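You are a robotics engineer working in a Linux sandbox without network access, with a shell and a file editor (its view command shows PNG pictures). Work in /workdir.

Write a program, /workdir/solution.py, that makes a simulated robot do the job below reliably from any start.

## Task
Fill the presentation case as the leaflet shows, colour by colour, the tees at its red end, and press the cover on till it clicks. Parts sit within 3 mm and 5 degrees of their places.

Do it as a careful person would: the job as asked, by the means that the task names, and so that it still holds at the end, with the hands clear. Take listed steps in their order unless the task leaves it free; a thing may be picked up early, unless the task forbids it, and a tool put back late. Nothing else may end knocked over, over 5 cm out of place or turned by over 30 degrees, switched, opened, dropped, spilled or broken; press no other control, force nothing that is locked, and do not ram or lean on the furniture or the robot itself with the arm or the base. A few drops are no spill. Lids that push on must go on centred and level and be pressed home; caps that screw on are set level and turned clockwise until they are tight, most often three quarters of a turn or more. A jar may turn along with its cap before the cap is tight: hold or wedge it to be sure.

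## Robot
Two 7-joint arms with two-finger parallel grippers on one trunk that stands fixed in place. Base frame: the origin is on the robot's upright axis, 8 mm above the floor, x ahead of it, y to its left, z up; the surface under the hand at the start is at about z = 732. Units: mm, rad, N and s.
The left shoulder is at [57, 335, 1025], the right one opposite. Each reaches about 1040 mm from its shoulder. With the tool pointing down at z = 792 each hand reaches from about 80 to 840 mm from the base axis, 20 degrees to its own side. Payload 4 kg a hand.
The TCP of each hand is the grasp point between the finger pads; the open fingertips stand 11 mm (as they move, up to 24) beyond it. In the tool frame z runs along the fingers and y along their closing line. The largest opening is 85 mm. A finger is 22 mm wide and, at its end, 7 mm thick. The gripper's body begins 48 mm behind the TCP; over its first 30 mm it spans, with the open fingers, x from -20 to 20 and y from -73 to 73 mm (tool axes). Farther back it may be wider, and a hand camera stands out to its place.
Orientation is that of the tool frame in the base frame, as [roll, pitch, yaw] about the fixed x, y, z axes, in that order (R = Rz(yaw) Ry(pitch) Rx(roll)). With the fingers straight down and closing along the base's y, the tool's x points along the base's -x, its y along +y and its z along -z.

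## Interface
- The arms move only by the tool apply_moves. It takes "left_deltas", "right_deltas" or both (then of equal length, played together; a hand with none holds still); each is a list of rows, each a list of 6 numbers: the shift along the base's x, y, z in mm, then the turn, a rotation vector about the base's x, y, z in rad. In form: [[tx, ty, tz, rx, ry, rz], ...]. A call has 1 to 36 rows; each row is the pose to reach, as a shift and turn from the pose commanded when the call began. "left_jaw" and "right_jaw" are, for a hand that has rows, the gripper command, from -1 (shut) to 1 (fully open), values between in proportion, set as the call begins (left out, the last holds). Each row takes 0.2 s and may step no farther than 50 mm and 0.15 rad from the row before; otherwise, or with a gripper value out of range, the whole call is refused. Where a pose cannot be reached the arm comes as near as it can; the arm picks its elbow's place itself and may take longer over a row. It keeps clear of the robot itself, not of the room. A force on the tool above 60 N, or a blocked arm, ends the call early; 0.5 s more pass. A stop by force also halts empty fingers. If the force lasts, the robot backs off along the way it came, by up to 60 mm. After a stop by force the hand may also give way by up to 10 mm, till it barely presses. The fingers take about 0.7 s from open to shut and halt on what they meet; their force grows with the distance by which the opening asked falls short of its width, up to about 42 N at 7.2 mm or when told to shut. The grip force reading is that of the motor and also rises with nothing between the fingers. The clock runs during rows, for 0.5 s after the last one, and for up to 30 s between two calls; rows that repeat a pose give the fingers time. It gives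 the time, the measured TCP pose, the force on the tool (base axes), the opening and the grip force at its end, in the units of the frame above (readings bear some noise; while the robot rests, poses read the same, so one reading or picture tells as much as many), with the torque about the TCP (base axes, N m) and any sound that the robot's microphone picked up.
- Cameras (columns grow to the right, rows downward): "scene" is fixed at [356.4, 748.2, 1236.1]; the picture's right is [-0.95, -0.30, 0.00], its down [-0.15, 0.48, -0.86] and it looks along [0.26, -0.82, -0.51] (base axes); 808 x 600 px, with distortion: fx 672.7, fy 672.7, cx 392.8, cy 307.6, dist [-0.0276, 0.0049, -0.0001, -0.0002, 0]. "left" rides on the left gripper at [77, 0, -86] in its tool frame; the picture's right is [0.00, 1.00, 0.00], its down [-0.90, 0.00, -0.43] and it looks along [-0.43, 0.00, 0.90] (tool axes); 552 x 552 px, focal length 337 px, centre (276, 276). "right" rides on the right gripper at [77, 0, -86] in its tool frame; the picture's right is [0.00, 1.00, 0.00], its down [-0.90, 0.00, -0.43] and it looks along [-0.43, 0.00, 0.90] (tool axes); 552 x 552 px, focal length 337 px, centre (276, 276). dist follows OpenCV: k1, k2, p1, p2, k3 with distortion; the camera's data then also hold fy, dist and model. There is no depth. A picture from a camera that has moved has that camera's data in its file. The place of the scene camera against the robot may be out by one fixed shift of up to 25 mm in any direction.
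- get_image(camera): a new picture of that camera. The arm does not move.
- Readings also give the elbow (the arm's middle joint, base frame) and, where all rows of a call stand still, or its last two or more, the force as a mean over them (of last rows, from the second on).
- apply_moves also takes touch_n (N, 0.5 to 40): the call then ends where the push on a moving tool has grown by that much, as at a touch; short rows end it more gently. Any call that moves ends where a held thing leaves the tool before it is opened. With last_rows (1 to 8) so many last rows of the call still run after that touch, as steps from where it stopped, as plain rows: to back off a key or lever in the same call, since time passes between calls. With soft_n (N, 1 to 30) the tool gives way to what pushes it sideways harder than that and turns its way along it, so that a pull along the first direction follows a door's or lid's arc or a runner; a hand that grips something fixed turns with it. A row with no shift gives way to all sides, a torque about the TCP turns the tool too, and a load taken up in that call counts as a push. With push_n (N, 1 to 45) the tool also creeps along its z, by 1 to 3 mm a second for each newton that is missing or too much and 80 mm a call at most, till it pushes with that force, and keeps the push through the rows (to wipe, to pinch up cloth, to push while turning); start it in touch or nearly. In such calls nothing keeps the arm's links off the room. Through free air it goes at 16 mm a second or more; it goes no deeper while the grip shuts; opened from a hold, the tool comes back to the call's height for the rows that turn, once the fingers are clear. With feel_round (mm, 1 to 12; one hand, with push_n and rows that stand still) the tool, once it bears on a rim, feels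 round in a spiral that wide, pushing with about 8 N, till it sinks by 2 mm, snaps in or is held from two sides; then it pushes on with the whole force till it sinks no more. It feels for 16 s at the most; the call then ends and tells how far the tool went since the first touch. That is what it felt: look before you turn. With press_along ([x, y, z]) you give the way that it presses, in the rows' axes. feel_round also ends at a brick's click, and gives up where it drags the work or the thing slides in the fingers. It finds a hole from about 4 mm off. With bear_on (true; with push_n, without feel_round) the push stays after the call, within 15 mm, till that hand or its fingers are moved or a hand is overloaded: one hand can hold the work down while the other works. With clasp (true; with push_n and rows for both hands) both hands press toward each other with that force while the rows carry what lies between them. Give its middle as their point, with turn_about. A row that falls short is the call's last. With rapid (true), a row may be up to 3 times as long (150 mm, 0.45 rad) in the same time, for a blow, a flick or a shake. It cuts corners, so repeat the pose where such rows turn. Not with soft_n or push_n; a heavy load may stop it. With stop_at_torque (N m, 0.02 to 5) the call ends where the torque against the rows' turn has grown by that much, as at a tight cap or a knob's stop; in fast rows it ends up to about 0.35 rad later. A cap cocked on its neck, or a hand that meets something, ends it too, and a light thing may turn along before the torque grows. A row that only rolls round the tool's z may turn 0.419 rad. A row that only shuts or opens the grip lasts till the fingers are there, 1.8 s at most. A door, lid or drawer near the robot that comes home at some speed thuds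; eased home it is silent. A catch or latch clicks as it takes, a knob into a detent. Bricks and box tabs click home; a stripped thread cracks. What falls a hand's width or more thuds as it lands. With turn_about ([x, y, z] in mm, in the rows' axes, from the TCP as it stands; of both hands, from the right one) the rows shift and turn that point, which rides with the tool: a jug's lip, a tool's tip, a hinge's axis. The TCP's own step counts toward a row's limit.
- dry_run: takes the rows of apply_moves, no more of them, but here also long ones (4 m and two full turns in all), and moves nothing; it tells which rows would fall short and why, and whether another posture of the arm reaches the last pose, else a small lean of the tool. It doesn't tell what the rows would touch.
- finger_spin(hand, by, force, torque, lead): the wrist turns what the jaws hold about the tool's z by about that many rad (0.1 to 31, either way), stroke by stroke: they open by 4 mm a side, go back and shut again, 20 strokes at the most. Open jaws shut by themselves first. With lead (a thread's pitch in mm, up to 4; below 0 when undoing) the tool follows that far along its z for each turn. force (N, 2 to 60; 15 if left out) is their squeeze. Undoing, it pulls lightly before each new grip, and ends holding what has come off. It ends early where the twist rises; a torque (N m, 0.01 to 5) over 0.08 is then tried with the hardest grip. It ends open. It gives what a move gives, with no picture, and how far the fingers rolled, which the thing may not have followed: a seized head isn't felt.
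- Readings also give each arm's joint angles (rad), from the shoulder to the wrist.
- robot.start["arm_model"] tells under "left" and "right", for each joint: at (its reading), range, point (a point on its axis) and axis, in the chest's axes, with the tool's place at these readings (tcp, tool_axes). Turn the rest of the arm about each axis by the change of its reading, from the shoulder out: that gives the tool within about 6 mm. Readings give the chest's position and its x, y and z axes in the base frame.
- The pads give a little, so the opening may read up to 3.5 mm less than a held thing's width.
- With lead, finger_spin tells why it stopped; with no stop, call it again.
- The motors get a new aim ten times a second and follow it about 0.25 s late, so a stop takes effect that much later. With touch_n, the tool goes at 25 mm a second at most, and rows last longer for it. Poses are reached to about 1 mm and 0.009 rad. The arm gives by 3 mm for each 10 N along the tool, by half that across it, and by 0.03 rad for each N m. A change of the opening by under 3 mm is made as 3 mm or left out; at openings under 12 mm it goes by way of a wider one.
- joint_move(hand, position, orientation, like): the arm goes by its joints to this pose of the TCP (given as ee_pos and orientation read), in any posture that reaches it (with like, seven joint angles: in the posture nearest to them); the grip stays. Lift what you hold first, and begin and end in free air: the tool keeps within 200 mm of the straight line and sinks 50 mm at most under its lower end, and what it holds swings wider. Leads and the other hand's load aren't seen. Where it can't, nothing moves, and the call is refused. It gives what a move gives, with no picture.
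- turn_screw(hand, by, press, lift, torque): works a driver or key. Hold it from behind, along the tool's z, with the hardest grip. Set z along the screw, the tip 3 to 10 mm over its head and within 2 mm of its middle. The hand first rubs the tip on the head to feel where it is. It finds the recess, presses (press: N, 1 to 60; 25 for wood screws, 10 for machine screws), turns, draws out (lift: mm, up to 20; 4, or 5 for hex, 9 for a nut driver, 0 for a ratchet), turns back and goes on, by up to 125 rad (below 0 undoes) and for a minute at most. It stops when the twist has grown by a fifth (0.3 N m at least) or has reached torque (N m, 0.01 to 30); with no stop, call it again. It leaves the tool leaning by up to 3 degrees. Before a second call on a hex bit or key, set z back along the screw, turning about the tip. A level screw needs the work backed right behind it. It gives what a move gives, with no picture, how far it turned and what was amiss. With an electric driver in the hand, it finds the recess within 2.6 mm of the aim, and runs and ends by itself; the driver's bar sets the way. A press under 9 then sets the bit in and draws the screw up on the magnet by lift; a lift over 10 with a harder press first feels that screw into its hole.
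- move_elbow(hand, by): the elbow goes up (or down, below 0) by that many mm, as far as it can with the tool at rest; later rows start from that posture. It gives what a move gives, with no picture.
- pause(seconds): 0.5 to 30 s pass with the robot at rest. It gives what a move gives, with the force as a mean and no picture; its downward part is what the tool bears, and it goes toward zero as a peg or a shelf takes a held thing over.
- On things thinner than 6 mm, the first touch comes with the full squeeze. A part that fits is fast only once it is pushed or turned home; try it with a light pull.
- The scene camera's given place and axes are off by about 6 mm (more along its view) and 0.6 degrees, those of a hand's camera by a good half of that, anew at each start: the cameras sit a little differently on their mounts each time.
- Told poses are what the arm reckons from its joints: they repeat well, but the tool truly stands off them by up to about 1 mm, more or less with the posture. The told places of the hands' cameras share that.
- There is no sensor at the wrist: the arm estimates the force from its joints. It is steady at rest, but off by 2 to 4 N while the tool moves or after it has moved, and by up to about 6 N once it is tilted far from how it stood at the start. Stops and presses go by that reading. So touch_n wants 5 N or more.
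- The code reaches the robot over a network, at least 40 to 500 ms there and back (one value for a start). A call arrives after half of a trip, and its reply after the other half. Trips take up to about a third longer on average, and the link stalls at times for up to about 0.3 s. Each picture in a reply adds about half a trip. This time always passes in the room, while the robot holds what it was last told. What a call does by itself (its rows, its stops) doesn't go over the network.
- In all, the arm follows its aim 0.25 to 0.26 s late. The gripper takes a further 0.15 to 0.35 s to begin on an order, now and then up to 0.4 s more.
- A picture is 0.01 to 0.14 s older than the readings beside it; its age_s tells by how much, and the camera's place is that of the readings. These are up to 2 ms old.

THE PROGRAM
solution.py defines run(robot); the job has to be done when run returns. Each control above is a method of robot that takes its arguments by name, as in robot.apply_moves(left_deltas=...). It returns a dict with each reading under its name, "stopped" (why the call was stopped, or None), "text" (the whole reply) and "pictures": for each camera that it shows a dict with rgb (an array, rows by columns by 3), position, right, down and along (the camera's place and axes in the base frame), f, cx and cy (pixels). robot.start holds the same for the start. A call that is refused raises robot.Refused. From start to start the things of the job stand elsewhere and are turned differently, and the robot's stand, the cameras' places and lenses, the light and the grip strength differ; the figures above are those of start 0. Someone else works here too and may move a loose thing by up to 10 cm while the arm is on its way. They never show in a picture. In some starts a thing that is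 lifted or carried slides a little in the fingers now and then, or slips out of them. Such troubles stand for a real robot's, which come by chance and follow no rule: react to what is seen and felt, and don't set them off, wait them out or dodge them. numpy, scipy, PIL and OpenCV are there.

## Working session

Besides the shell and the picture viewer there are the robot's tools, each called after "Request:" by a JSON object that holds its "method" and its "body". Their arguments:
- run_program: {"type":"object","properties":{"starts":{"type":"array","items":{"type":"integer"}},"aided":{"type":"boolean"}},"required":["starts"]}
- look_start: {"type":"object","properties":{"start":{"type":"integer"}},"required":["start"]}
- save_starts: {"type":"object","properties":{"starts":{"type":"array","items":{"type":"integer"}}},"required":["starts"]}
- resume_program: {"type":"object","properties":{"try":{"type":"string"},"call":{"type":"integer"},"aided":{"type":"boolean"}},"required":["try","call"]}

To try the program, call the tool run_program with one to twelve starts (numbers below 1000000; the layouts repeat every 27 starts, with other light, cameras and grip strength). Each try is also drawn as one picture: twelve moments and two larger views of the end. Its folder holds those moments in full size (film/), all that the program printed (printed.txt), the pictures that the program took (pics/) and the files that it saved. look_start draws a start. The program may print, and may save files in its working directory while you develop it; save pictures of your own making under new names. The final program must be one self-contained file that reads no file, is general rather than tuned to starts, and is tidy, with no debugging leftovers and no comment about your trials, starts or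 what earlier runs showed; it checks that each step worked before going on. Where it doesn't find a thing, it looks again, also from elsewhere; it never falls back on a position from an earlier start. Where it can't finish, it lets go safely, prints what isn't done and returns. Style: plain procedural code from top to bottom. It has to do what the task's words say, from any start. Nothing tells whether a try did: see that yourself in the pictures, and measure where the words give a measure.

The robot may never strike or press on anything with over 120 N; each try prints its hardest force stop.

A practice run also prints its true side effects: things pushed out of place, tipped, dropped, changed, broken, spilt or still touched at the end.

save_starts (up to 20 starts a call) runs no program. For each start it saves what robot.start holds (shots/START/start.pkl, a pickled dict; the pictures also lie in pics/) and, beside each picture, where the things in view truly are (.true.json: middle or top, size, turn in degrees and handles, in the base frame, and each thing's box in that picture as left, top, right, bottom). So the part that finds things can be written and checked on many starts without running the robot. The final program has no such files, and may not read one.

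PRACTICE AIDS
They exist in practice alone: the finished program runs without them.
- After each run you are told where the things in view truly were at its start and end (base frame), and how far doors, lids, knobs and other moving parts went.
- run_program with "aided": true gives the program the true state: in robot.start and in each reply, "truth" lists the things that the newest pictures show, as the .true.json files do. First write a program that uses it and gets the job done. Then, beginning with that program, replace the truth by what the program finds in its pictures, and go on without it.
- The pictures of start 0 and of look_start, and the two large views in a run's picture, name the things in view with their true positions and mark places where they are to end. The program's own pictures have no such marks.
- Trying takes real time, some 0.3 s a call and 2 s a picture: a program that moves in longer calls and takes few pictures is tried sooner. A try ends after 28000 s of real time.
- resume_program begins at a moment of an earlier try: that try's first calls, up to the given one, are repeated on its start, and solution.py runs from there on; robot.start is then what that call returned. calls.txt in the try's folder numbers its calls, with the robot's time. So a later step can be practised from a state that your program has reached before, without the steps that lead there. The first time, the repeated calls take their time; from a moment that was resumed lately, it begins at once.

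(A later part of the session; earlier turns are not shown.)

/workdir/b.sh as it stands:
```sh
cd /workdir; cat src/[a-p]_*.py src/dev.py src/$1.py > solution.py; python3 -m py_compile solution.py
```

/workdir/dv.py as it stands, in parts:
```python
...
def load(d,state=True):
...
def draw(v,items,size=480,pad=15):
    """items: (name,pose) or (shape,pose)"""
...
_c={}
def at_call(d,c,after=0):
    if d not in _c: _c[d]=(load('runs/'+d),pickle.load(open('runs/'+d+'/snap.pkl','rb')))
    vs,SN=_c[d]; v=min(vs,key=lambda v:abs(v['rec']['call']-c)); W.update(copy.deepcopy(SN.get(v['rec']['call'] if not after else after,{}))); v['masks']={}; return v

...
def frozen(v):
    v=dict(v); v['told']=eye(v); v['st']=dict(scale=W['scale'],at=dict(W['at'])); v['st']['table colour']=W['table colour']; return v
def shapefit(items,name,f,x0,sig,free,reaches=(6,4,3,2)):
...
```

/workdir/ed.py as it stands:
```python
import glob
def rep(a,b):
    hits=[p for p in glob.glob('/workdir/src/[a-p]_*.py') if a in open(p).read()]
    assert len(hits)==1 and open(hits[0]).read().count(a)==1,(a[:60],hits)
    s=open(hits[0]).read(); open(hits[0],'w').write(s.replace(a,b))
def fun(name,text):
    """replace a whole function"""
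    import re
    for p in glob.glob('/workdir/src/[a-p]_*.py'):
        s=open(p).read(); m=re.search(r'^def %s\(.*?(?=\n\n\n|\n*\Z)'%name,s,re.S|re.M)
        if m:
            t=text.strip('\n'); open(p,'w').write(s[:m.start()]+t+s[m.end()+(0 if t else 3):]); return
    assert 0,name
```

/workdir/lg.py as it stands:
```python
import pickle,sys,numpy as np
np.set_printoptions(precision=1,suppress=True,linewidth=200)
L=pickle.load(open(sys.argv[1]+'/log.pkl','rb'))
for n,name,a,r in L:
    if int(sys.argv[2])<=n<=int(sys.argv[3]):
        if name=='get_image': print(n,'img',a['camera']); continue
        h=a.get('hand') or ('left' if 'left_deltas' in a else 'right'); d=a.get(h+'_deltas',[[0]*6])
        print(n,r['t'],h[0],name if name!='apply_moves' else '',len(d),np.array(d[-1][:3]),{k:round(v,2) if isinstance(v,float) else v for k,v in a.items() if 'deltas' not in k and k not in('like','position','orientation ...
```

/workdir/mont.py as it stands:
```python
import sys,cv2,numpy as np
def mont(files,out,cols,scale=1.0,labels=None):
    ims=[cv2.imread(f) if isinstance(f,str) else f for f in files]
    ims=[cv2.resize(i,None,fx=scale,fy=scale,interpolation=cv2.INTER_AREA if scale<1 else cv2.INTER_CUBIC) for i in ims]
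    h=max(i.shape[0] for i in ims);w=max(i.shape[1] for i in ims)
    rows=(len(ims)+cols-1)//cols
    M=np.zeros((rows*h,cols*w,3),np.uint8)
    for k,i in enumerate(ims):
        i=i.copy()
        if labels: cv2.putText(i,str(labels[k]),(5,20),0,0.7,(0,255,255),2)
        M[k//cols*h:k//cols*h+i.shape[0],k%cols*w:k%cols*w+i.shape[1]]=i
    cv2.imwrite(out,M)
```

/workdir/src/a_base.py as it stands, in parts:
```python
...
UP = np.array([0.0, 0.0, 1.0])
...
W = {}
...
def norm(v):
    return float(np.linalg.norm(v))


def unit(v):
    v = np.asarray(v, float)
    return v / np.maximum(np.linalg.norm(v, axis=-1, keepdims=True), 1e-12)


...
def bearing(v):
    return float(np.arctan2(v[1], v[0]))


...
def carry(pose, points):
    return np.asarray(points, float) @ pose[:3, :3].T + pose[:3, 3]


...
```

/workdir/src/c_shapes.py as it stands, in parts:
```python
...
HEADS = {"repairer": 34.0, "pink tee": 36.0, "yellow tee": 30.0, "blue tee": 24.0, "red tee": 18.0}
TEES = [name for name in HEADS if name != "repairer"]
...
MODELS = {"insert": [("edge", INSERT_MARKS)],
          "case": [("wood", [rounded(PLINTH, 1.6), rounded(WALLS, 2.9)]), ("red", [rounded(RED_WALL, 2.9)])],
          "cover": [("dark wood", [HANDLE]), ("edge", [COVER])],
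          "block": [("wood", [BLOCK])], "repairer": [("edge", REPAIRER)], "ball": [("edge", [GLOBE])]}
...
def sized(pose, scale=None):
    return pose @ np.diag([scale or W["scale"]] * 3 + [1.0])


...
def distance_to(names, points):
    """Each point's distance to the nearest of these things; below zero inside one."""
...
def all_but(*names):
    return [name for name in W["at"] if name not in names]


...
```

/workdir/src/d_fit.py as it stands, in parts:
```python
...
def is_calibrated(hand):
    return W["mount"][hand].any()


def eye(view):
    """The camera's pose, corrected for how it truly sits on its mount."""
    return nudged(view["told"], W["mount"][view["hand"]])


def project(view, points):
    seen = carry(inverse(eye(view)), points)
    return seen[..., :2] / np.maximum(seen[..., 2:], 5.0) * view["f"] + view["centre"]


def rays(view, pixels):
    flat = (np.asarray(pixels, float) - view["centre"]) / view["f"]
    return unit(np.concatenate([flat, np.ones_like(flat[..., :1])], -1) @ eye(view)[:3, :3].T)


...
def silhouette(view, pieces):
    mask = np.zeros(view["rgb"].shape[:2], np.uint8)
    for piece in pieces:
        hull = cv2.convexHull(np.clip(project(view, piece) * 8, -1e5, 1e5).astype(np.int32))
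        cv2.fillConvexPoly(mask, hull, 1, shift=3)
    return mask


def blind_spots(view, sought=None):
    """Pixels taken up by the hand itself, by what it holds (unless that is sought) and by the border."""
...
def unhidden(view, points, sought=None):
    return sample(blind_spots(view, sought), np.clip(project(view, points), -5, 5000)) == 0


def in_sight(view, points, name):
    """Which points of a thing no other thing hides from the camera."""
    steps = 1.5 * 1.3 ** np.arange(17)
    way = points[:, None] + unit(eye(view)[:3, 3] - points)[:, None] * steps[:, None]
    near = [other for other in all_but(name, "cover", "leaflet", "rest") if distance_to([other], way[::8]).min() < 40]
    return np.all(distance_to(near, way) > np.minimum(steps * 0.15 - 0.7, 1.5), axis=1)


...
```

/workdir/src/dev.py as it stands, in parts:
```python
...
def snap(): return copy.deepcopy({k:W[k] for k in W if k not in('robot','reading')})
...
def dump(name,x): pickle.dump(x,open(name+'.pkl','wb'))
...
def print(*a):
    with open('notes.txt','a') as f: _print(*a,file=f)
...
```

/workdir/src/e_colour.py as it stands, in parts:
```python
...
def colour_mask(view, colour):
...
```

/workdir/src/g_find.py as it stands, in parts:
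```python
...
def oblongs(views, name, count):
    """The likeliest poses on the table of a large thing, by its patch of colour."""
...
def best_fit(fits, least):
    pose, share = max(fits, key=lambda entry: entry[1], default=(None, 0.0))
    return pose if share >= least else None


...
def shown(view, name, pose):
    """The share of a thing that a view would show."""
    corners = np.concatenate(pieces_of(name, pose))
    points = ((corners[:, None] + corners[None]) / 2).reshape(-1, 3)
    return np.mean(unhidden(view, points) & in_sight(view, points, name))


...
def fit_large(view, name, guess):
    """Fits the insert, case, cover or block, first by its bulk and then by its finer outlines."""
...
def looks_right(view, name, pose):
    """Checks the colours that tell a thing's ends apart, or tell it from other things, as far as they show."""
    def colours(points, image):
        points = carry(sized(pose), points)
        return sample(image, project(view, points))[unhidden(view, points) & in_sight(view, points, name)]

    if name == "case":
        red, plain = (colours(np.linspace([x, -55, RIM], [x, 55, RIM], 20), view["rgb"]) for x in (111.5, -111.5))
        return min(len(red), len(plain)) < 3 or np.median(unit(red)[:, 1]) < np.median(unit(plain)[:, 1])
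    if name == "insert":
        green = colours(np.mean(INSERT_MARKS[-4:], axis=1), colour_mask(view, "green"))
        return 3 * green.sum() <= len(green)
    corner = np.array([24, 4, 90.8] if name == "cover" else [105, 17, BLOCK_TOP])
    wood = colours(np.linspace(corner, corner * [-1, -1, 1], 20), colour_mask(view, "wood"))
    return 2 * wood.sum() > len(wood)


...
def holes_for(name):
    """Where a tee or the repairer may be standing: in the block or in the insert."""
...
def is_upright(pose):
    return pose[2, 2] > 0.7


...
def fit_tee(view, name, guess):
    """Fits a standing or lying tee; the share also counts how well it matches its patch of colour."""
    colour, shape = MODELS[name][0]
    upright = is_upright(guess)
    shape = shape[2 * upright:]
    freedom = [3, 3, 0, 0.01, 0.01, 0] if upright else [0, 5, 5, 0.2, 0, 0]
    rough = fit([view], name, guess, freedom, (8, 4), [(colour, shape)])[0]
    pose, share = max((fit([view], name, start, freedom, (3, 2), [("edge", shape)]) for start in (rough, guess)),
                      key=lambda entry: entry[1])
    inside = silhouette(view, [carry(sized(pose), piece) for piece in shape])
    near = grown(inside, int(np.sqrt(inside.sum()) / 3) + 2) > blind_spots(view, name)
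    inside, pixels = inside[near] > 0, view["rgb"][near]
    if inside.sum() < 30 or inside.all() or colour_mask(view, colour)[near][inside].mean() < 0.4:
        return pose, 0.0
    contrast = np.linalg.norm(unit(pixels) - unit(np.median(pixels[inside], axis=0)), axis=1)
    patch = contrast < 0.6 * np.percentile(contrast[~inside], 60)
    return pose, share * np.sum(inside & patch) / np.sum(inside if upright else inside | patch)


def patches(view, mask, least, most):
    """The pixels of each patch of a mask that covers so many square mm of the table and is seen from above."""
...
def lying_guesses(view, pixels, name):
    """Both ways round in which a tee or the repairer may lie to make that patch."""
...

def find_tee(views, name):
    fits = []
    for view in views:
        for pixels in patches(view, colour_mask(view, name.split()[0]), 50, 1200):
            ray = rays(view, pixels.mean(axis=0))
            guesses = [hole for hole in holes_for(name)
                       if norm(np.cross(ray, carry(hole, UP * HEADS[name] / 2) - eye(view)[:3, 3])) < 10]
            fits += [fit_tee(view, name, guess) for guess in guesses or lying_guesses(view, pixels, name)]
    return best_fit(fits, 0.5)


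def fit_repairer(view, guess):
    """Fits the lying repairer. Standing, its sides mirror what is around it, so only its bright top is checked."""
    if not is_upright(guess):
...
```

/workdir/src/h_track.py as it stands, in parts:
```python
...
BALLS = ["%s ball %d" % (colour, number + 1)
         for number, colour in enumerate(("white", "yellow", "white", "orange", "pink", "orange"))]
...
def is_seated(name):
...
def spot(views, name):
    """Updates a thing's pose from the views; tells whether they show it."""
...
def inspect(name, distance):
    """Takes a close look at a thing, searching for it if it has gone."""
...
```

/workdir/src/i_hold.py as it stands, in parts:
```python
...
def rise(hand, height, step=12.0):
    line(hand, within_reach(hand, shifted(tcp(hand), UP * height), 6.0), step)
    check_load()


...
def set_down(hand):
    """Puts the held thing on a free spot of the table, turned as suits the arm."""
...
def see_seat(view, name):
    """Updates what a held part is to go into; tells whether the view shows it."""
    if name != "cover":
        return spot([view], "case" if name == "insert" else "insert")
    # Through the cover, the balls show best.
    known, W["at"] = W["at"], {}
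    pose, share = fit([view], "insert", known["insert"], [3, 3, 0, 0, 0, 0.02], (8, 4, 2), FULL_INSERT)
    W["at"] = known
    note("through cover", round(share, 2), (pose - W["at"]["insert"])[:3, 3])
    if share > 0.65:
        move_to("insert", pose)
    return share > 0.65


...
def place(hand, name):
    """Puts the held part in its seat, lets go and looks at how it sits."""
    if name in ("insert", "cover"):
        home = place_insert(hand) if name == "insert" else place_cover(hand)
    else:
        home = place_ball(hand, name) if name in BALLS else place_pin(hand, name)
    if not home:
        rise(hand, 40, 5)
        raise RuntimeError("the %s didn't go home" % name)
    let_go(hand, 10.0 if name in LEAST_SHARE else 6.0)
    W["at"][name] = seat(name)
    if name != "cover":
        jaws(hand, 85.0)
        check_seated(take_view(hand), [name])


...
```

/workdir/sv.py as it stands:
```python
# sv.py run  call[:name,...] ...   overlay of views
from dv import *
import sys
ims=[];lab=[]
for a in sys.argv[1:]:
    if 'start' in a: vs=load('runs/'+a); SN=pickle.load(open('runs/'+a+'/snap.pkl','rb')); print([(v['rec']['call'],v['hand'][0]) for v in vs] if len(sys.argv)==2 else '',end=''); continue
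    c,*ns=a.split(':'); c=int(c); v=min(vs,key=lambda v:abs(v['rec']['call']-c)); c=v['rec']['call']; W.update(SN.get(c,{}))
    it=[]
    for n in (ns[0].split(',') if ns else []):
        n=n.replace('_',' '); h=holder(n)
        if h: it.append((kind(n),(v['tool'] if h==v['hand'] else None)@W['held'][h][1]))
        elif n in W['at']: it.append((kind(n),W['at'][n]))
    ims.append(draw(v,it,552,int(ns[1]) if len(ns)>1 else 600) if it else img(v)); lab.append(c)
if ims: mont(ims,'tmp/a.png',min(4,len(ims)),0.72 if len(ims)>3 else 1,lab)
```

```bash
cd /workdir && sed -n 1,14p runs/019_start6/notes.txt | cut -c1-150; python3 lg.py runs/019_start6 26 46 | cut -c1-130; tail -12 runs/019_start14/notes.txt | cut -c1-150; python3 sl.py runs/019_start14 | tail -3
```

```text
  28 ===== insert 60.3
  32 at grip left [-0.35  0.2   0.02] lean 0.0
  36 load 0.99 [-0.14 -1.07  0.01] [2.07 0.38 3.03]
  [38] ['stopped in row 15 (left hand): TOUCH']
Trying again: the place for the insert was not seen under the hand
  47 at grip left [-0.45 -0.62  0.4 ] lean 0.0
  51 load 0.96 [ 0.28  0.24 -0.51] [5.32 0.16 6.  ]
  51 seat moved [-0.2  -0.21  0.  ]
  [57] ['stopped in row 9 (left hand): TOUCH']
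  57 left above [ 0.28 -0.07  0.51] [0.3 2.  0. ]
  61 seated insert [-1.02  0.42 -0.14]
  76 ===== repairer 155.9
  80 at grip right [ 0.13 -0.54  0.39] lean 0.0
  84 seat moved [-0.14  0.    0.05]
26 img left
27 60.3 l  13 [ 118.8 -375.6   93.8] {'left_jaw': 1.0} [623.0, 5.6, 938.8] F [0.9, 0.4, -0.3] w 85.3 0.1 
28 img left
29 64.6 l  15 [-115.2  421.2  -81.4] {'left_jaw': 1.0} [507.5, 426.8, 857.7] F [0.1, 0.8, 0.5] w 85.3 0.1 
30 img left
31 66.6 l  5 [  0.4   0.1 -34.3] {'left_jaw': -0.09} [508.0, 426.3, 824.1] F [0.8, 1.1, 1.6] w 38.8 0.0 
32 68.9 l  8 [ -0.1   0.6 -26.7] {'touch_n': 9.0} [507.9, 427.3, 797.4] F [0.2, 0.9, -0.5] w 38.8 0.1 
33 70.7 l  4 [0. 0. 0.] {'left_jaw': -1.0} [507.9, 427.4, 797.0] F [1.5, 0.7, 1.9] w 29.5 43.2 
34 72.8 l  7 [ 0.  0. 26.] {} [508.4, 427.7, 823.3] F [-0.5, 0.1, -2.2] w 29.5 44.0 
35 77.8 l  21 [  -3.4 -388.9   60.6] {} [504.9, 38.1, 883.3] F [0.4, 1.1, -1.7] w 29.5 43.9 
36 img left
37 81.5 l  12 [-16.6 181.2 -56.2] {} [487.6, 220.3, 827.2] F [-0.3, 0.5, -0.6] w 29.5 44.1 
38 85.2 l  18 [  0.7  -1.  -40.1] {'touch_n': 6.0} [488.5, 218.9, 797.1] F [0.8, 0.7, 2.9] w 29.5 43.6 stopped in row 15 (left han
39 87.1 l  4 [0. 0. 0.] {'left_jaw': -0.05} [488.6, 218.9, 797.2] F [1.1, 0.8, 1.2] w 40.7 0.0 
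40 89.3 l  8 [ 0.  0. 60.] {} [488.5, 219.1, 857.2] F [-0.1, -0.8, -2.6] w 40.7 0.0 
41 94.5 l  22 [  26.  -266.5  122.3] {'left_jaw': 1.0} [514.7, -47.4, 979.1] F [0.0, 0.8, -0.8] w 85.3 0.1 
42 96.1 l  5 [  5.5 -58.2   0.4] {'left_jaw': 1.0} [519.9, -105.4, 979.3] F [0.8, 1.7, -0.5] w 85.3 0.0 
43 img left
44 100.6 l  16 [ -32.1  325.9 -121.2] {'left_jaw': 1.0} [488.1, 219.9, 858.5] F [0.5, 1.2, -0.8] w 85.3 0.0 
45 img left
46 102.6 l  5 [ -0.5   0.4 -34.6] {'left_jaw': -0.46} [487.8, 220.6, 824.3] F [-0.4, 2.3, -0.2] w 23.2 0.0 
  263 seated red tee [ 0.4 -1.  -0. ]
  263 ===== cover 584.0
  268 at grip right [ 0.11  0.11 -0.04] lean 0.0
  272 load 0.85 [-0.08 -0.63 -2.26] [-2.84  0.88  2.01]
  272 through cover 0.86 [-2.67  1.64  0.  ]
  272 seat moved [-2.67  1.64  0.  ]
  [278] ['stopped in row 7 (right hand): TOUCH']
  278 left above [-0.93 -0.54  4.05] [ 0.2 -0.5 -2.3]
  [279] ['heard: snap']
  279 pressed [-0.74 -0.25  2.85] {'snap'}
The case is filled and its cover has clicked home.
  282 END 631.0
019_start14 213 blue tee true [-1.9 -0.2  1. ] est [0.4 0.1 0. ] tilt 0 w 11.5
019_start14 228 yellow tee true [ 2.1  0.1 -0.2] est [-0.4 -0.3  0. ] tilt 1 w 11.2
019_start14 272 cover true [-0.6  0.6 -1. ] est [-0.1 -0.8 -2.3] tilt 0 w 13.7
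```

```bash
cd /workdir && python3 sv.py 019_start6 28:case 36:case,insert 019_start14 272:cover,insert; python3 sv.py 019_start5; python3 sv.py 019_start19
```

```text
[(3, 'r'), (5, 'r'), (8, 'l'), (10, 'l'), (12, 'l'), (14, 'l'), (16, 'l'), (18, 'l'), (20, 'l'), (22, 'l'), (24, 'l'), (26, 'l'), (28, 'l'), (34, 'l'), (44, 'l'), (47, 'r'), (49, 'r'), (51, 'r'), (53, 'r'), (55, 'r'), (57, 'r'), (59, 'r'), (61, 'r'), (67, 'r'), (73, 'r'), (76, 'l'), (82, 'l'), (88, 'l'), (90, 'l'), (96, 'l'), (102, 'l'), (104, 'l'), (110, 'l'), (116, 'l'), (118, 'l'), (124, 'l'), (130, 'l'), (132, 'l'), (138, 'l'), (144, 'l'), (146, 'l'), (152, 'l'), (158, 'l'), (161, 'r'), (167, 'r'), (173, 'r'), (175, 'r'), (184, 'l'), (194, 'l'), (200, 'l'), (203, 'r'), (210, 'r'), (216, 'r'), (218, 'r'), (220, 'r'), (230, 'l'), (239, 'l'), (245, 'l'), (247, 'l'), (250, 'l'), (252, 'l'), (256, 'r'), (258, 'r'), (260, 'r'), (266, 'r')][(5, 'r'), (7, 'r'), (10, 'l'), (12, 'l'), (14, 'l'), (16, 'l'), (18, 'l'), (20, 'l'), (22, 'l'), (24, 'l'), (26, 'l'), (28, 'l'), (30, 'l'), (36, 'l'), (46, 'l'), (49, 'r'), (51, 'r'), (53, 'r'), (55, 'r'), (57, 'r'), (59, 'r'), (61, 'r'), (63, 'r'), (69, 'r'), (75, 'r'), (78, 'l'), (84, 'l'), (90, 'l'), (92, 'l'), (98, 'l'), (104, 'l'), (106, 'l'), (112, 'l'), (118, 'l'), (120, 'l'), (126, 'l'), (132, 'l'), (134, 'l'), (140, 'l'), (146, 'l'), (148, 'l'), (155, 'l'), (161, 'l'), (164, 'r'), (170, 'r'), (176, 'r'), (179, 'r'), (187, 'l'), (197, 'l'), (203, 'l'), (206, 'r'), (212, 'r'), (218, 'r'), (221, 'r'), (224, 'r'), (227, 'l'), (229, 'l'), (233, 'r'), (235, 'r'), (238, 'l'), (240, 'l'), (243, 'r'), (245, 'r'), (247, 'r'), (253, 'r'), (259, 'r'), (261, 'r'), (263, 'r'), (269, 'r')]
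```

View /workdir/tmp/a.png

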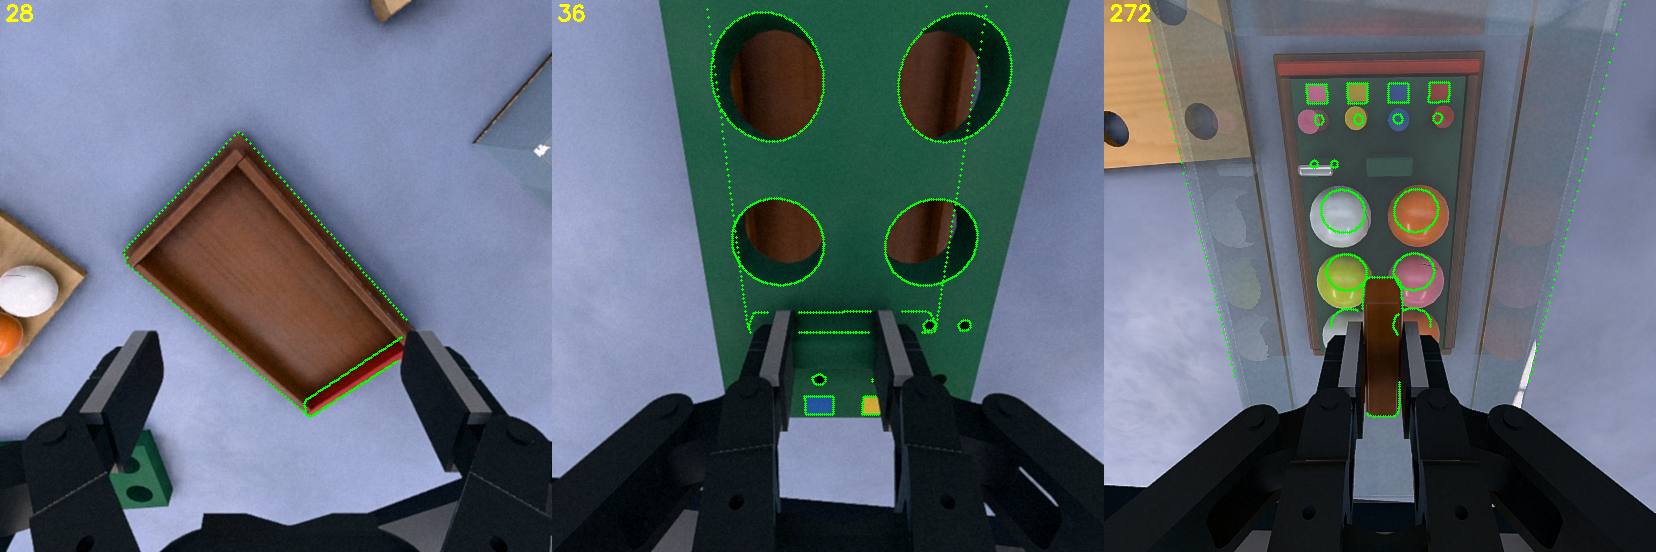

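```bash
cd /workdir && cat > /tmp/q.py <<'E'
import sys; sys.path.insert(0,'/workdir')
from dv import *
SN=pickle.load(open('runs/019_start14/snap.pkl','rb')); L={l[0]:l for l in pickle.load(open('runs/019_start14/log.pkl','rb'))}
last=None
for c in sorted(SN):
    p=SN[c]['at'].get('insert')
    if c>205 and p is not None and (last is None or norm(p-last)>0.01):
        t=L[c][3].get('truth') or []; t=t.get('things',[]) if isinstance(t,dict) else t
        print(c,L[c][2].get('camera'),p[:3,3],round(np.degrees(bearing(p[:3,0])),2),[(x['centre'],x['yaw']) for x in t if 'insert' in x['name']]); last=p
for d in sorted(glob.glob('runs/019*')):
    c=[int(l.split()[0]) for l in open(d+'/notes.txt') if ' load ' in l][0]
    v=at_call(d[5:],c); print(d[9:],round(shown(v,'case',W['at']['case']),2),round(fit_large(v,'case',W['at']['case'])[1],2),round(v['width']),end=' | ')
    import dv; dv._c.clear()
E
python3 /tmp/q.py; python3 sv.py 019_start5 3 5 019_start19 5 7 221 224 233 235
```

```text
206 None [591.34 -20.22 763.15] 1.85 [([591.0, -20.0, 762.0], 2.0)]
213 left [591.59 -20.21 763.06] 1.56 [([591.0, -20.0, 762.0], 2.0)]
219 left [591.16 -20.34 763.04] 1.57 [([591.0, -20.0, 762.0], 2.0)]
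228 right [589.79 -18.83 763.22] 1.68 [([591.0, -20.0, 762.0], 2.0)]
234 right [589.65 -18.73 763.62] 1.55 [([591.0, -20.0, 762.0], 2.0)]
255 left [591.02 -20.55 762.75] 1.47 [([591.0, -20.0, 762.0], 2.0)]
261 left [591.35 -20.57 762.68] 1.47 [([591.0, -20.0, 762.0], 2.0)]
263 left [592.05 -20.9  763.12] 1.61 [([591.0, -20.0, 762.0], 2.0)]
272 right [589.38 -19.25 763.12] 1.59 [([591.0, -20.0, 762.0], 2.0)]
start10 0.19 0.94 12 | start11 0.19 0.81 11 | start12 0.19 0.86 12 | start14 0.19 0.94 12 | start15 0.19 0.93 11 | start18 0.19 0.87 11 | start19 0.19 0.88 11 | start20 0.19 0.85 11 | start21 0.2 0.86 12 | start5 0.2 0.94 11 | start6 0.0 0.0 30 | start8 0.19 0.89 12 | 
```

View /workdir/tmp/a.png

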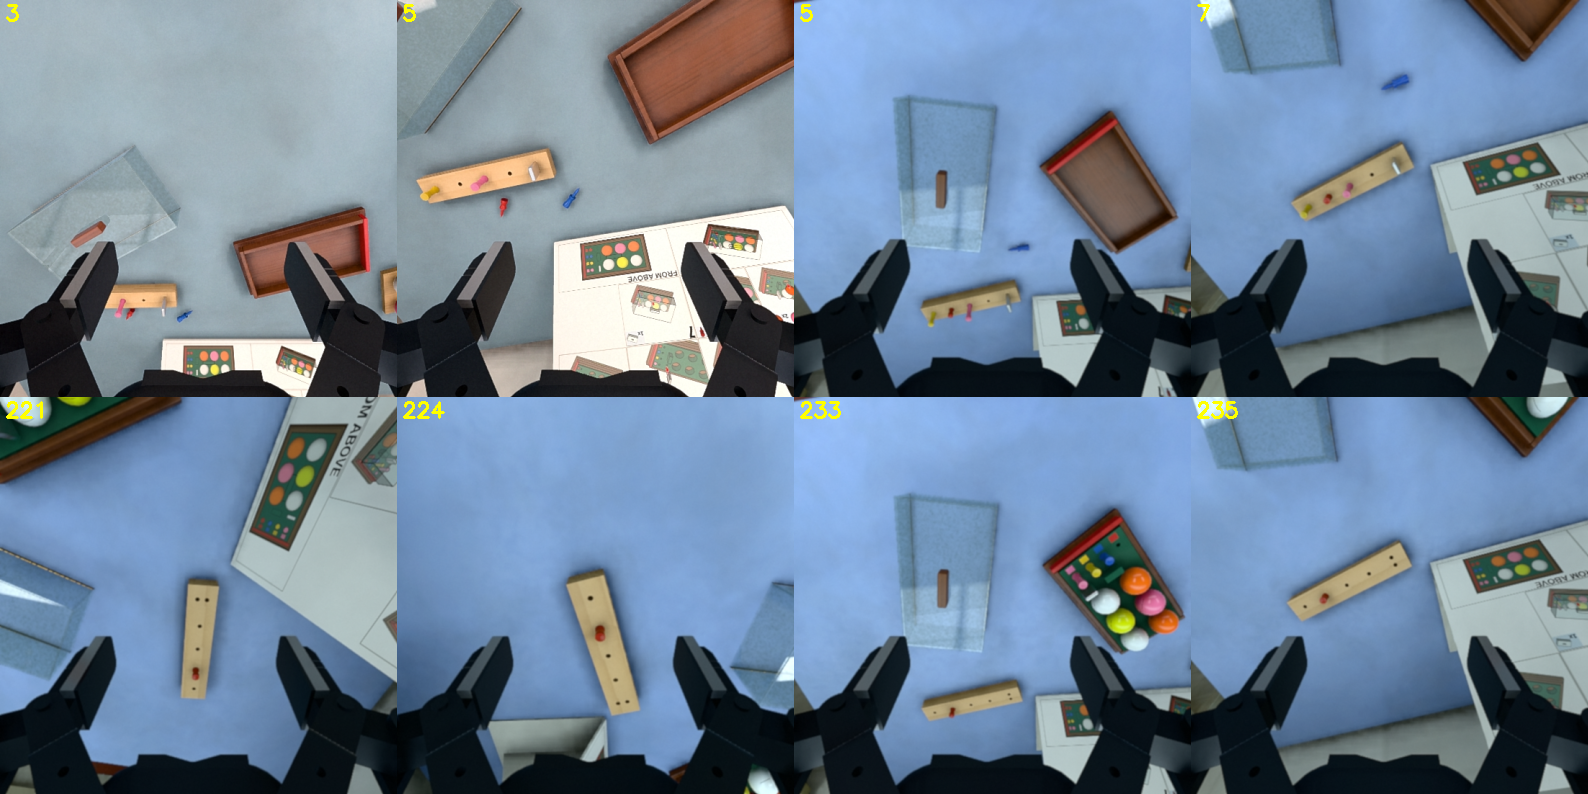

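```bash
cd /workdir && cat > /tmp/q.py <<'E'
import sys; sys.path.insert(0,'/workdir')
from dv import *
ims=[]
for c in (7,221,224,235):
    v=at_call('019_start19',c,c if c>7 else 28); h=holes_for('red tee'); m=colour_mask(v,'red')
    ps=patches(v,m,50,1200); print(c,[(len(p),p.mean(0)) for p in ps])
    g=min(h,key=lambda p:norm(p[:2,3]-[746,-354])); px=project(v,carry(g,UP*15)); r=fit_tee(v,'red tee',g); print(g[:3,3],px,r[1])
    ins=silhouette(v,[carry(sized(r[0]),p) for p in MODELS['red tee'][0][1][2:]])>0
    hsv=cv2.cvtColor(v['rgb']/255,cv2.COLOR_RGB2HSV)[ins]; hsv[:,0]=(hsv[:,0]+180)%360-180; print(np.percentile(hsv,[10,50,90],axis=0).T.ravel(),m[ins].mean())
    ims.append(draw(v,[('red tee',r[0])],300,12))
v=at_call('019_start5',3,24); print([p[:3,3] for p in oblongs([v],'cover',5)])
for p in oblongs([v],'cover',5): 
    r=fit_large(v,'cover',p); print(shown(v,'cover',p),r[0][:3,3],r[1])
print(v['rgb'][325,122],W['table colour'])
mont(ims,'tmp/a.png',4,1)
E
python3 /tmp/q.py
```

```text
7 [(91, array([391.16, 247.93])), (55, array([188.53, 277.93]))]
[ 749.59 -355.07  750.56] [188.27 278.27] 0.0
[ 7.5  17.2  28.16  0.44  0.59  0.83  0.4   0.55  0.63] 0.3548387096774194
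221 [(218, array([376.7 , 195.06])), (49, array([271.06, 387.69]))]
[ 746.57 -356.35  755.08] [271.14 387.72] 0.0
[ 8.7  17.39 29.4   0.44  0.65  0.97  0.35  0.5   0.61] 0.2648648648648649
224 [(100, array([281.78, 332.58]))]
[ 746.95 -356.13  755.08] [281.49 332.84] 0.0
[ 8.35 17.19 27.21  0.52  0.76  0.98  0.4   0.53  0.64] 0.3225806451612903
235 [(108, array([391.6 , 248.43])), (55, array([183.44, 281.55]))]
[ 747.35 -357.13  755.08] [182.9  282.16] 0.0
[ 7.25 17.27 27.8   0.45  0.6   0.86  0.39  0.55  0.62] 0.3548387096774194
[array([ 628.  , -296.  ,  749.49]), array([ 536.  , -166.  ,  749.49]), array([520.  , -14.  , 749.49]), array([ 624.  , -162.  ,  749.49]), array([506.  , -40.  , 749.49])]
0.97265625 [ 639.97 -301.22  747.9 ] 0.3780487804878049
0.86328125 [ 537.59 -165.46  754.22] 0.4
0.95703125 [520.31 -14.52 749.38] 0.3493150684931507
0.83203125 [ 624.65 -164.42  749.5 ] 0.3221476510067114
0.8125 [511.16 -39.48 751.4 ] 0.4
[183.49 123.75 108.3 ] {'right': array([153.3 , 167.57, 173.87], dtype=float32), 'left': array([165.89, 198.04, 210.87], dtype=float32)}
```

View /workdir/tmp/a.png

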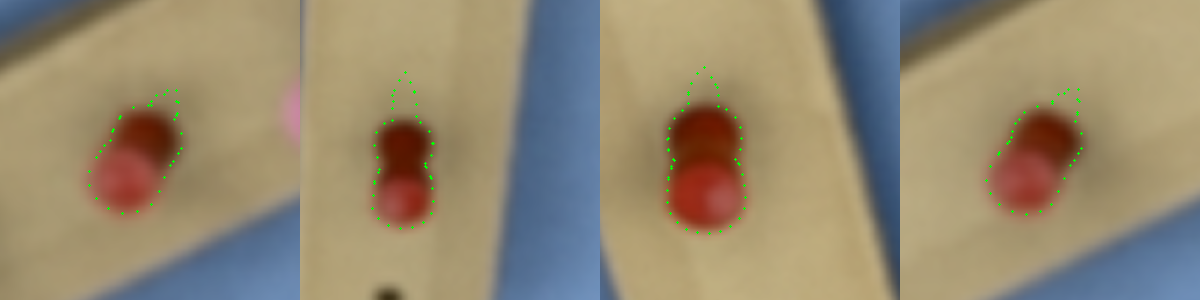

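```bash
cd /workdir && cat > t14.py <<'E'
from dv import *
import sys
R=[]
for d in sorted(glob.glob('runs/01[689]*')):
    vs=load(d); SN=pickle.load(open(d+'/snap.pkl','rb'))
    for v in vs:
        c=v['rec']['call']; W.update(copy.deepcopy(SN[max(c,28)] if max(c,28) in SN else {}))
        t=v['rec']['truth'] or []; t=t.get('things',[]) if isinstance(t,dict) else t
        for n in TEES:
            x=[x for x in t if x['name']==n.replace(' ',' castle ')]
            if n not in W['at'] or not x or not is_calibrated(v['hand']): continue
            P=W['at'][n]
            if norm(carry(sized(P),UP*(HEADS[n]-20)/2)-x[0]['centre'])>4 or unit(eye(v)[:3,3]-P[:3,3])[2]<0.75: continue
            pts=carry(sized(P),[UP*4,UP*HEADS[n]])
            if not (unhidden(v,pts)&in_sight(v,pts,n)).all(): continue
            P,sh=fit_tee(v,n,P); up=is_upright(P)
            ins=silhouette(v,[carry(sized(P),p) for p in MODELS[n][0][1][2*up:]])>blind_spots(v,n)
            if ins.sum()<30: continue
            R.append((d,c,n,'seat' if is_seated(n) else 'block' if up else 'lie',sh,v['rgb'][ins],[colour_mask(v,k.split()[0])[ins].mean() for k in TEES]))
        v['masks']={}
pickle.dump(R,open('tmp/tee.pkl','wb'))
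E
python3 t14.py; cat > t15.py <<'E'
from dv import *
R=pickle.load(open('tmp/tee.pkl','rb'))
for n in TEES:
  for w in('block','lie','seat'):
    r=[x for x in R if x[2]==n and x[3]==w]
    if not r: continue
    med=np.array([np.median(x[5],0) for x in r]); hsv=cv2.cvtColor(med[None]/255,cv2.COLOR_RGB2HSV)[0]; hsv[:,0]=(hsv[:,0]+100)%360-100
    q=lambda a:np.percentile(a,[0,5,50,95,100]).round(2)
    print(n,w,len(r),'hue',q(hsv[:,0]).round(),'sat',q(hsv[:,1]),'mask',q([x[6][TEES.index(n)] for x in r])[:3],'share',q([x[4] for x in r])[:3], 'other',q([x[6][3-TEES.index(n)] for x in r])[2:])
E
python3 t15.py
```

```text
pink tee block 42 hue [-35. -28. -17.  -1.   2.] sat [0.26 0.34 0.43 0.51 0.55] mask [0.72 0.76 0.92] share [0.28 0.57 0.85] other [0.09 0.45 0.51]
pink tee seat 187 hue [-53. -46. -26.  23. 257.] sat [0.16 0.18 0.47 0.58 0.72] mask [0.   0.14 0.98] share [0.   0.   0.85] other [0.   0.54 0.8 ]
yellow tee block 46 hue [40. 41. 50. 57. 58.] sat [0.73 0.74 0.83 0.91 0.94] mask [0.65 0.82 0.96] share [0.64 0.82 0.92] other [0. 0. 0.]
yellow tee seat 134 hue [ -1.  43.  52. 123. 132.] sat [0.17 0.18 0.78 0.92 0.97] mask [0.   0.13 0.97] share [0.   0.   0.87] other [0.   0.   0.03]
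blue tee block 3 hue [214. 215. 220. 220. 220.] sat [0.73 0.73 0.74 0.75 0.75] mask [0.62 0.63 0.7 ] share [0.91 0.92 0.95] other [0. 0. 0.]
blue tee lie 70 hue [208. 211. 216. 219. 223.] sat [0.66 0.73 0.81 0.88 0.91] mask [0.82 0.92 0.98] share [0.52 0.67 0.87] other [0. 0. 0.]
blue tee seat 144 hue [ 25. 205. 213. 221. 222.] sat [0.01 0.42 0.82 0.94 0.97] mask [0.   0.   0.97] share [0.   0.   0.83] other [0.   0.   0.05]
red tee block 6 hue [-4. -4. -2. 11. 12.] sat [0.56 0.58 0.71 0.75 0.75] mask [0.49 0.5  0.91] share [0.76 0.76 0.85] other [0.39 0.52 0.55]
red tee lie 71 hue [-19.  -8.  -1.   4.   6.] sat [0.56 0.6  0.71 0.79 0.79] mask [0.57 0.71 0.88] share [0.51 0.8  0.92] other [0.34 0.93 0.99]
red tee seat 88 hue [-87. -58.   5.  16.  17.] sat [0.08 0.08 0.48 0.84 0.9 ] mask [0.   0.   0.25] share [0. 0. 0.] other [0.   0.94 0.99]
```

```bash
cd /workdir && cat > /tmp/e.py <<'E'
import sys,re,glob; sys.path.insert(0,'/workdir')
from ed import *
rep("[near][inside].mean() < 0.4:","[near][inside].mean() < 0.15:")
fun('find_tee','''
def find_tee(views, name):
    others = [other for other in all_but(name) if other in TEES + BALLS]
    fits = []
    for view in views:
        for pixels in patches(view, colour_mask(view, name.split()[0]), 20, 1200):
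            ray = rays(view, pixels.mean(axis=0))
            guesses = [hole for hole in holes_for(name)
                       if norm(np.cross(ray, carry(hole, UP * HEADS[name] / 2) - eye(view)[:3, 3])) < 10]
            fits += [fit_tee(view, name, guess) for guess in guesses or lying_guesses(view, pixels, name)
                     if distance_to(others, carry(guess, [UP * 3, UP * 12])).min() > 0]
    return best_fit(fits, 0.5)
''')
rep('''    if name != "cover":
        return spot([view], "case" if name == "insert" else "insert")
''','''    if name == "insert":
        # In some grips the insert hides all of the case; then the touch on its rim has to tell.
        return shown(view, "case", W["at"]["case"]) < 0.1 or spot([view], "case")
    if name != "cover":
        return spot([view], "insert")
''')
rep('''        rise(hand, 40, 5)
        raise RuntimeError("the %s didn't go home" % name)''','''        rise(hand, 40, 5)
        if name == "insert":
            set_down(hand)
            inspect("case", 190)
        raise RuntimeError("the %s didn't go home" % name)''')
E
python3 /tmp/e.py; sh b.sh x5; sed -i "s/if n not in W\['at'\] or not x/if holder('cover') or n not in W['at'] or not x/" t14.py; python3 t14.py; python3 t15.py; python3 - <<'E'
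import pickle
R=pickle.load(open('/workdir/tmp/tee.pkl','rb'))
print([(x[0][5:],x[1],x[2][:-4],x[3],round(float(x[4]),2)) for x in R if x[4]<0.55])
E
```

```text
pink tee block 42 hue [-35. -28. -17.  -1.   2.] sat [0.26 0.34 0.43 0.51 0.55] mask [0.72 0.76 0.92] share [0.28 0.57 0.85] other [0.09 0.45 0.51]
pink tee seat 176 hue [-47. -45. -26.  74. 257.] sat [0.16 0.18 0.47 0.59 0.72] mask [0.   0.11 0.98] share [0.   0.   0.84] other [0.   0.55 0.8 ]
yellow tee block 46 hue [40. 41. 50. 57. 58.] sat [0.73 0.74 0.83 0.91 0.94] mask [0.65 0.82 0.96] share [0.64 0.82 0.92] other [0. 0. 0.]
yellow tee seat 121 hue [ 42.  43.  52. 124. 132.] sat [0.17 0.18 0.79 0.92 0.97] mask [0.12 0.14 0.98] share [0.   0.   0.86] other [0.   0.01 0.03]
blue tee block 3 hue [214. 215. 220. 220. 220.] sat [0.73 0.73 0.74 0.75 0.75] mask [0.62 0.63 0.7 ] share [0.91 0.92 0.95] other [0. 0. 0.]
blue tee lie 70 hue [208. 211. 216. 219. 223.] sat [0.66 0.73 0.81 0.88 0.91] mask [0.82 0.92 0.98] share [0.52 0.67 0.87] other [0. 0. 0.]
blue tee seat 129 hue [ 42. 206. 213. 220. 222.] sat [0.01 0.42 0.83 0.95 0.97] mask [0.   0.   0.98] share [0.   0.   0.85] other [0.   0.   0.05]
red tee block 6 hue [-4. -4. -2. 11. 12.] sat [0.56 0.58 0.71 0.75 0.75] mask [0.49 0.5  0.91] share [0.76 0.76 0.85] other [0.39 0.52 0.55]
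red tee lie 71 hue [-19.  -8.  -1.   4.   6.] sat [0.56 0.6  0.71 0.79 0.79] mask [0.57 0.71 0.88] share [0.51 0.8  0.92] other [0.34 0.93 0.99]
red tee seat 77 hue [-87. -58.   5.  16.  17.] sat [0.08 0.08 0.66 0.85 0.9 ] mask [0.   0.   0.76] share [0.   0.   0.84] other [0.   0.94 0.99]
[('016_start0', 267, 'pink', 'seat', 0.0), ('016_start0', 267, 'yellow', 'seat', 0.0), ('016_start0', 267, 'blue', 'seat', 0.0), ('016_start0', 267, 'red', 'seat', 0.0), ('016_start0', 271, 'pink', 'seat', 0.0), ('016_start0', 271, 'yellow', 'seat', 0.0), ('016_start0', 271, 'blue', 'seat', 0.0), ('016_start0', 271, 'red', 'seat', 0.0), ('016_start0', 278, 'pink', 'seat', 0.0), ('016_start0', 278, 'yellow', 'seat', 0.0), ('016_start0', 278, 'blue', 'seat', 0.0), ('016_start0', 278, 'red', 'seat', 0.0), ('016_start0', 285, 'pink', 'seat', 0.0), ('016_start0', 285, 'blue', 'seat', 0.0), ('016_start0', 285, 'red', 'seat', 0.0), ('016_start0', 292, 'pink', 'seat', 0.0), ('016_start0', 292, 'yellow', 'seat', 0.0), ('016_start0', 292, 'blue', 'seat', 0.0), ('016_start0', 292, 'red', 'seat', 0.0), ('016_start0', 299, 'pink', 'seat', 0.0), ('016_start0', 299, 'yellow', 'seat', 0.0), ('016_start0', 299, 'blue', 'seat', 0.0), ('016_start0', 299, 'red', 'seat', 0.0), ('016_start0', 306, 'pink', 'seat', 0.0), ('016_start0', 306, 'yellow', 'seat', 0.0), ('016_start0', 306, 'blue', 'seat', 0.0), ('016_start0', 306, 'red', 'seat', 0.0), ('016_start0', 313, 'pink', 'seat', 0.0), ('016_start0', 313, 'yellow', 'seat', 0.0), ('016_start0', 313, 'blue', 'seat', 0.0), ('016_start0', 313, 'red', 'seat', 0.0), ('016_start0', 320, 'pink', 'seat', 0.0), ('016_start0', 320, 'yellow', 'seat', 0.0), ('016_start0', 320, 'blue', 'seat', 0.0), ('016_start0', 320, 'red', 'seat', 0.0), ('016_start7', 243, 'red', 'lie',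 0.51), ('016_start7', 302, 'blue', 'seat', 0.0), ('016_start7', 302, 'red', 'seat', 0.0), ('016_start7', 304, 'pink', 'seat', 0.0), ('016_start7', 304, 'yellow', 'seat', 0.0), ('016_start7', 304, 'blue', 'seat', 0.0), ('016_start7', 304, 'red', 'seat', 0.0), ('016_start7', 307, 'blue', 'seat', 0.0), ('016_start7', 307, 'red', 'seat', 0.0), ('016_start7', 315, 'yellow', 'seat', 0.0), ('016_start7', 315, 'blue', 'seat', 0.0), ('016_start7', 315, 'red', 'seat', 0.0), ('016_start7', 317, 'blue', 'seat', 0.0), ('016_start7', 317, 'red', 'seat', 0.0), ('016_start7', 322, 'yellow', 'seat', 0.0), ('016_start7', 322, 'blue', 'seat', 0.0), ('016_start7', 322, 'red', 'seat', 0.0), ('016_start7', 324, 'blue', 'seat', 0.0), ('016_start7', 324, 'red', 'seat', 0.0), ('016_start7', 329, 'blue', 'seat', 0.0), ('016_start7', 329, 'red', 'seat', 0.0), ('016_start7', 331, 'blue', 'seat', 0.0), ('016_start7', 331, 'red', 'seat', 0.0), ('016_start7', 336, 'yellow', 'seat', 0.0), ('016_start7', 336, 'blue', 'seat', 0.0), ('016_start7', 336, 'red', 'seat', 0.0), ('016_start7', 338, 'blue', 'seat', 0.0), ('016_start7', 338, 'red', 'seat', 0.0), ('016_start7', 343, 'pink', 'seat', 0.0), ('016_start7', 343, 'blue', 'seat', 0.0), ('016_start7', 343, 'red', 'seat', 0.0), ('016_start7', 345, 'blue', 'seat', 0.0), ('016_start7', 345, 'red', 'seat', 0.0), ('016_start7', 350, 'blue', 'seat', 0.0), ('016_start7', 350, 'red', 'seat', 0.0), ('016_start7', 352, 'blue', 'seat', 0.0), ('016_start7', 352, 'red', 'seat', 0.0), ('016_start7', 357, 'pink', 'seat', 0.0), ('016_start7', 357, 'blue', 'seat', 0.0), ('016_start7', 357, 'red', 'seat', 0.0), ('016_start7', 359, 'blue', 'seat', 0.0), ('016_start7', 359, 'red', 'seat', 0.0), ('016_start7', 364, 'yellow', 'seat', 0.0), ('016_start7', 364, 'blue', 'seat',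 0.0), ('016_start7', 364, 'red', 'seat', 0.0), ('016_start9', 237, 'blue', 'seat', 0.0), ('016_start9', 240, 'red', 'seat', 0.0), ('016_start9', 243, 'blue', 'seat', 0.0), ('016_start9', 243, 'red', 'seat', 0.0), ('016_start9', 246, 'blue', 'seat', 0.0), ('016_start9', 253, 'red', 'seat', 0.0), ('016_start9', 256, 'blue', 'seat', 0.0), ('016_start9', 259, 'red', 'seat', 0.0), ('016_start9', 262, 'blue', 'seat', 0.0), ('016_start9', 264, 'blue', 'seat', 0.0), ('018_start16', 201, 'pink', 'seat', 0.38), ('018_start17', 61, 'pink', 'block', 0.28), ('018_start2', 64, 'pink', 'block', 0.52), ('018_start4', 189, 'blue', 'lie', 0.52), ('019_start10', 241, 'pink', 'seat', 0.46), ('019_start20', 221, 'blue', 'seat', 0.15), ('019_start6', 178, 'blue', 'lie', 0.53)]
```

```bash
cd /workdir && python3 sv.py 018_start16 201:pink_tee:15 018_start17 61:pink_tee:15 018_start4 189:blue_tee:15 019_start10 241:pink_tee:15 019_start20 221:blue_tee:15 019_start6 178:blue_tee:15 016_start7 243:red_tee:15 019_start8 177:blue_tee:100; python3 -c "
import cv2; a=cv2.imread('/workdir/tmp/a.png'); cv2.imwrite('/workdir/tmp/a.png',cv2.resize(a,None,fx=.7,fy=.7,interpolation=cv2.INTER_AREA))"
```

```text
(no output)
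```

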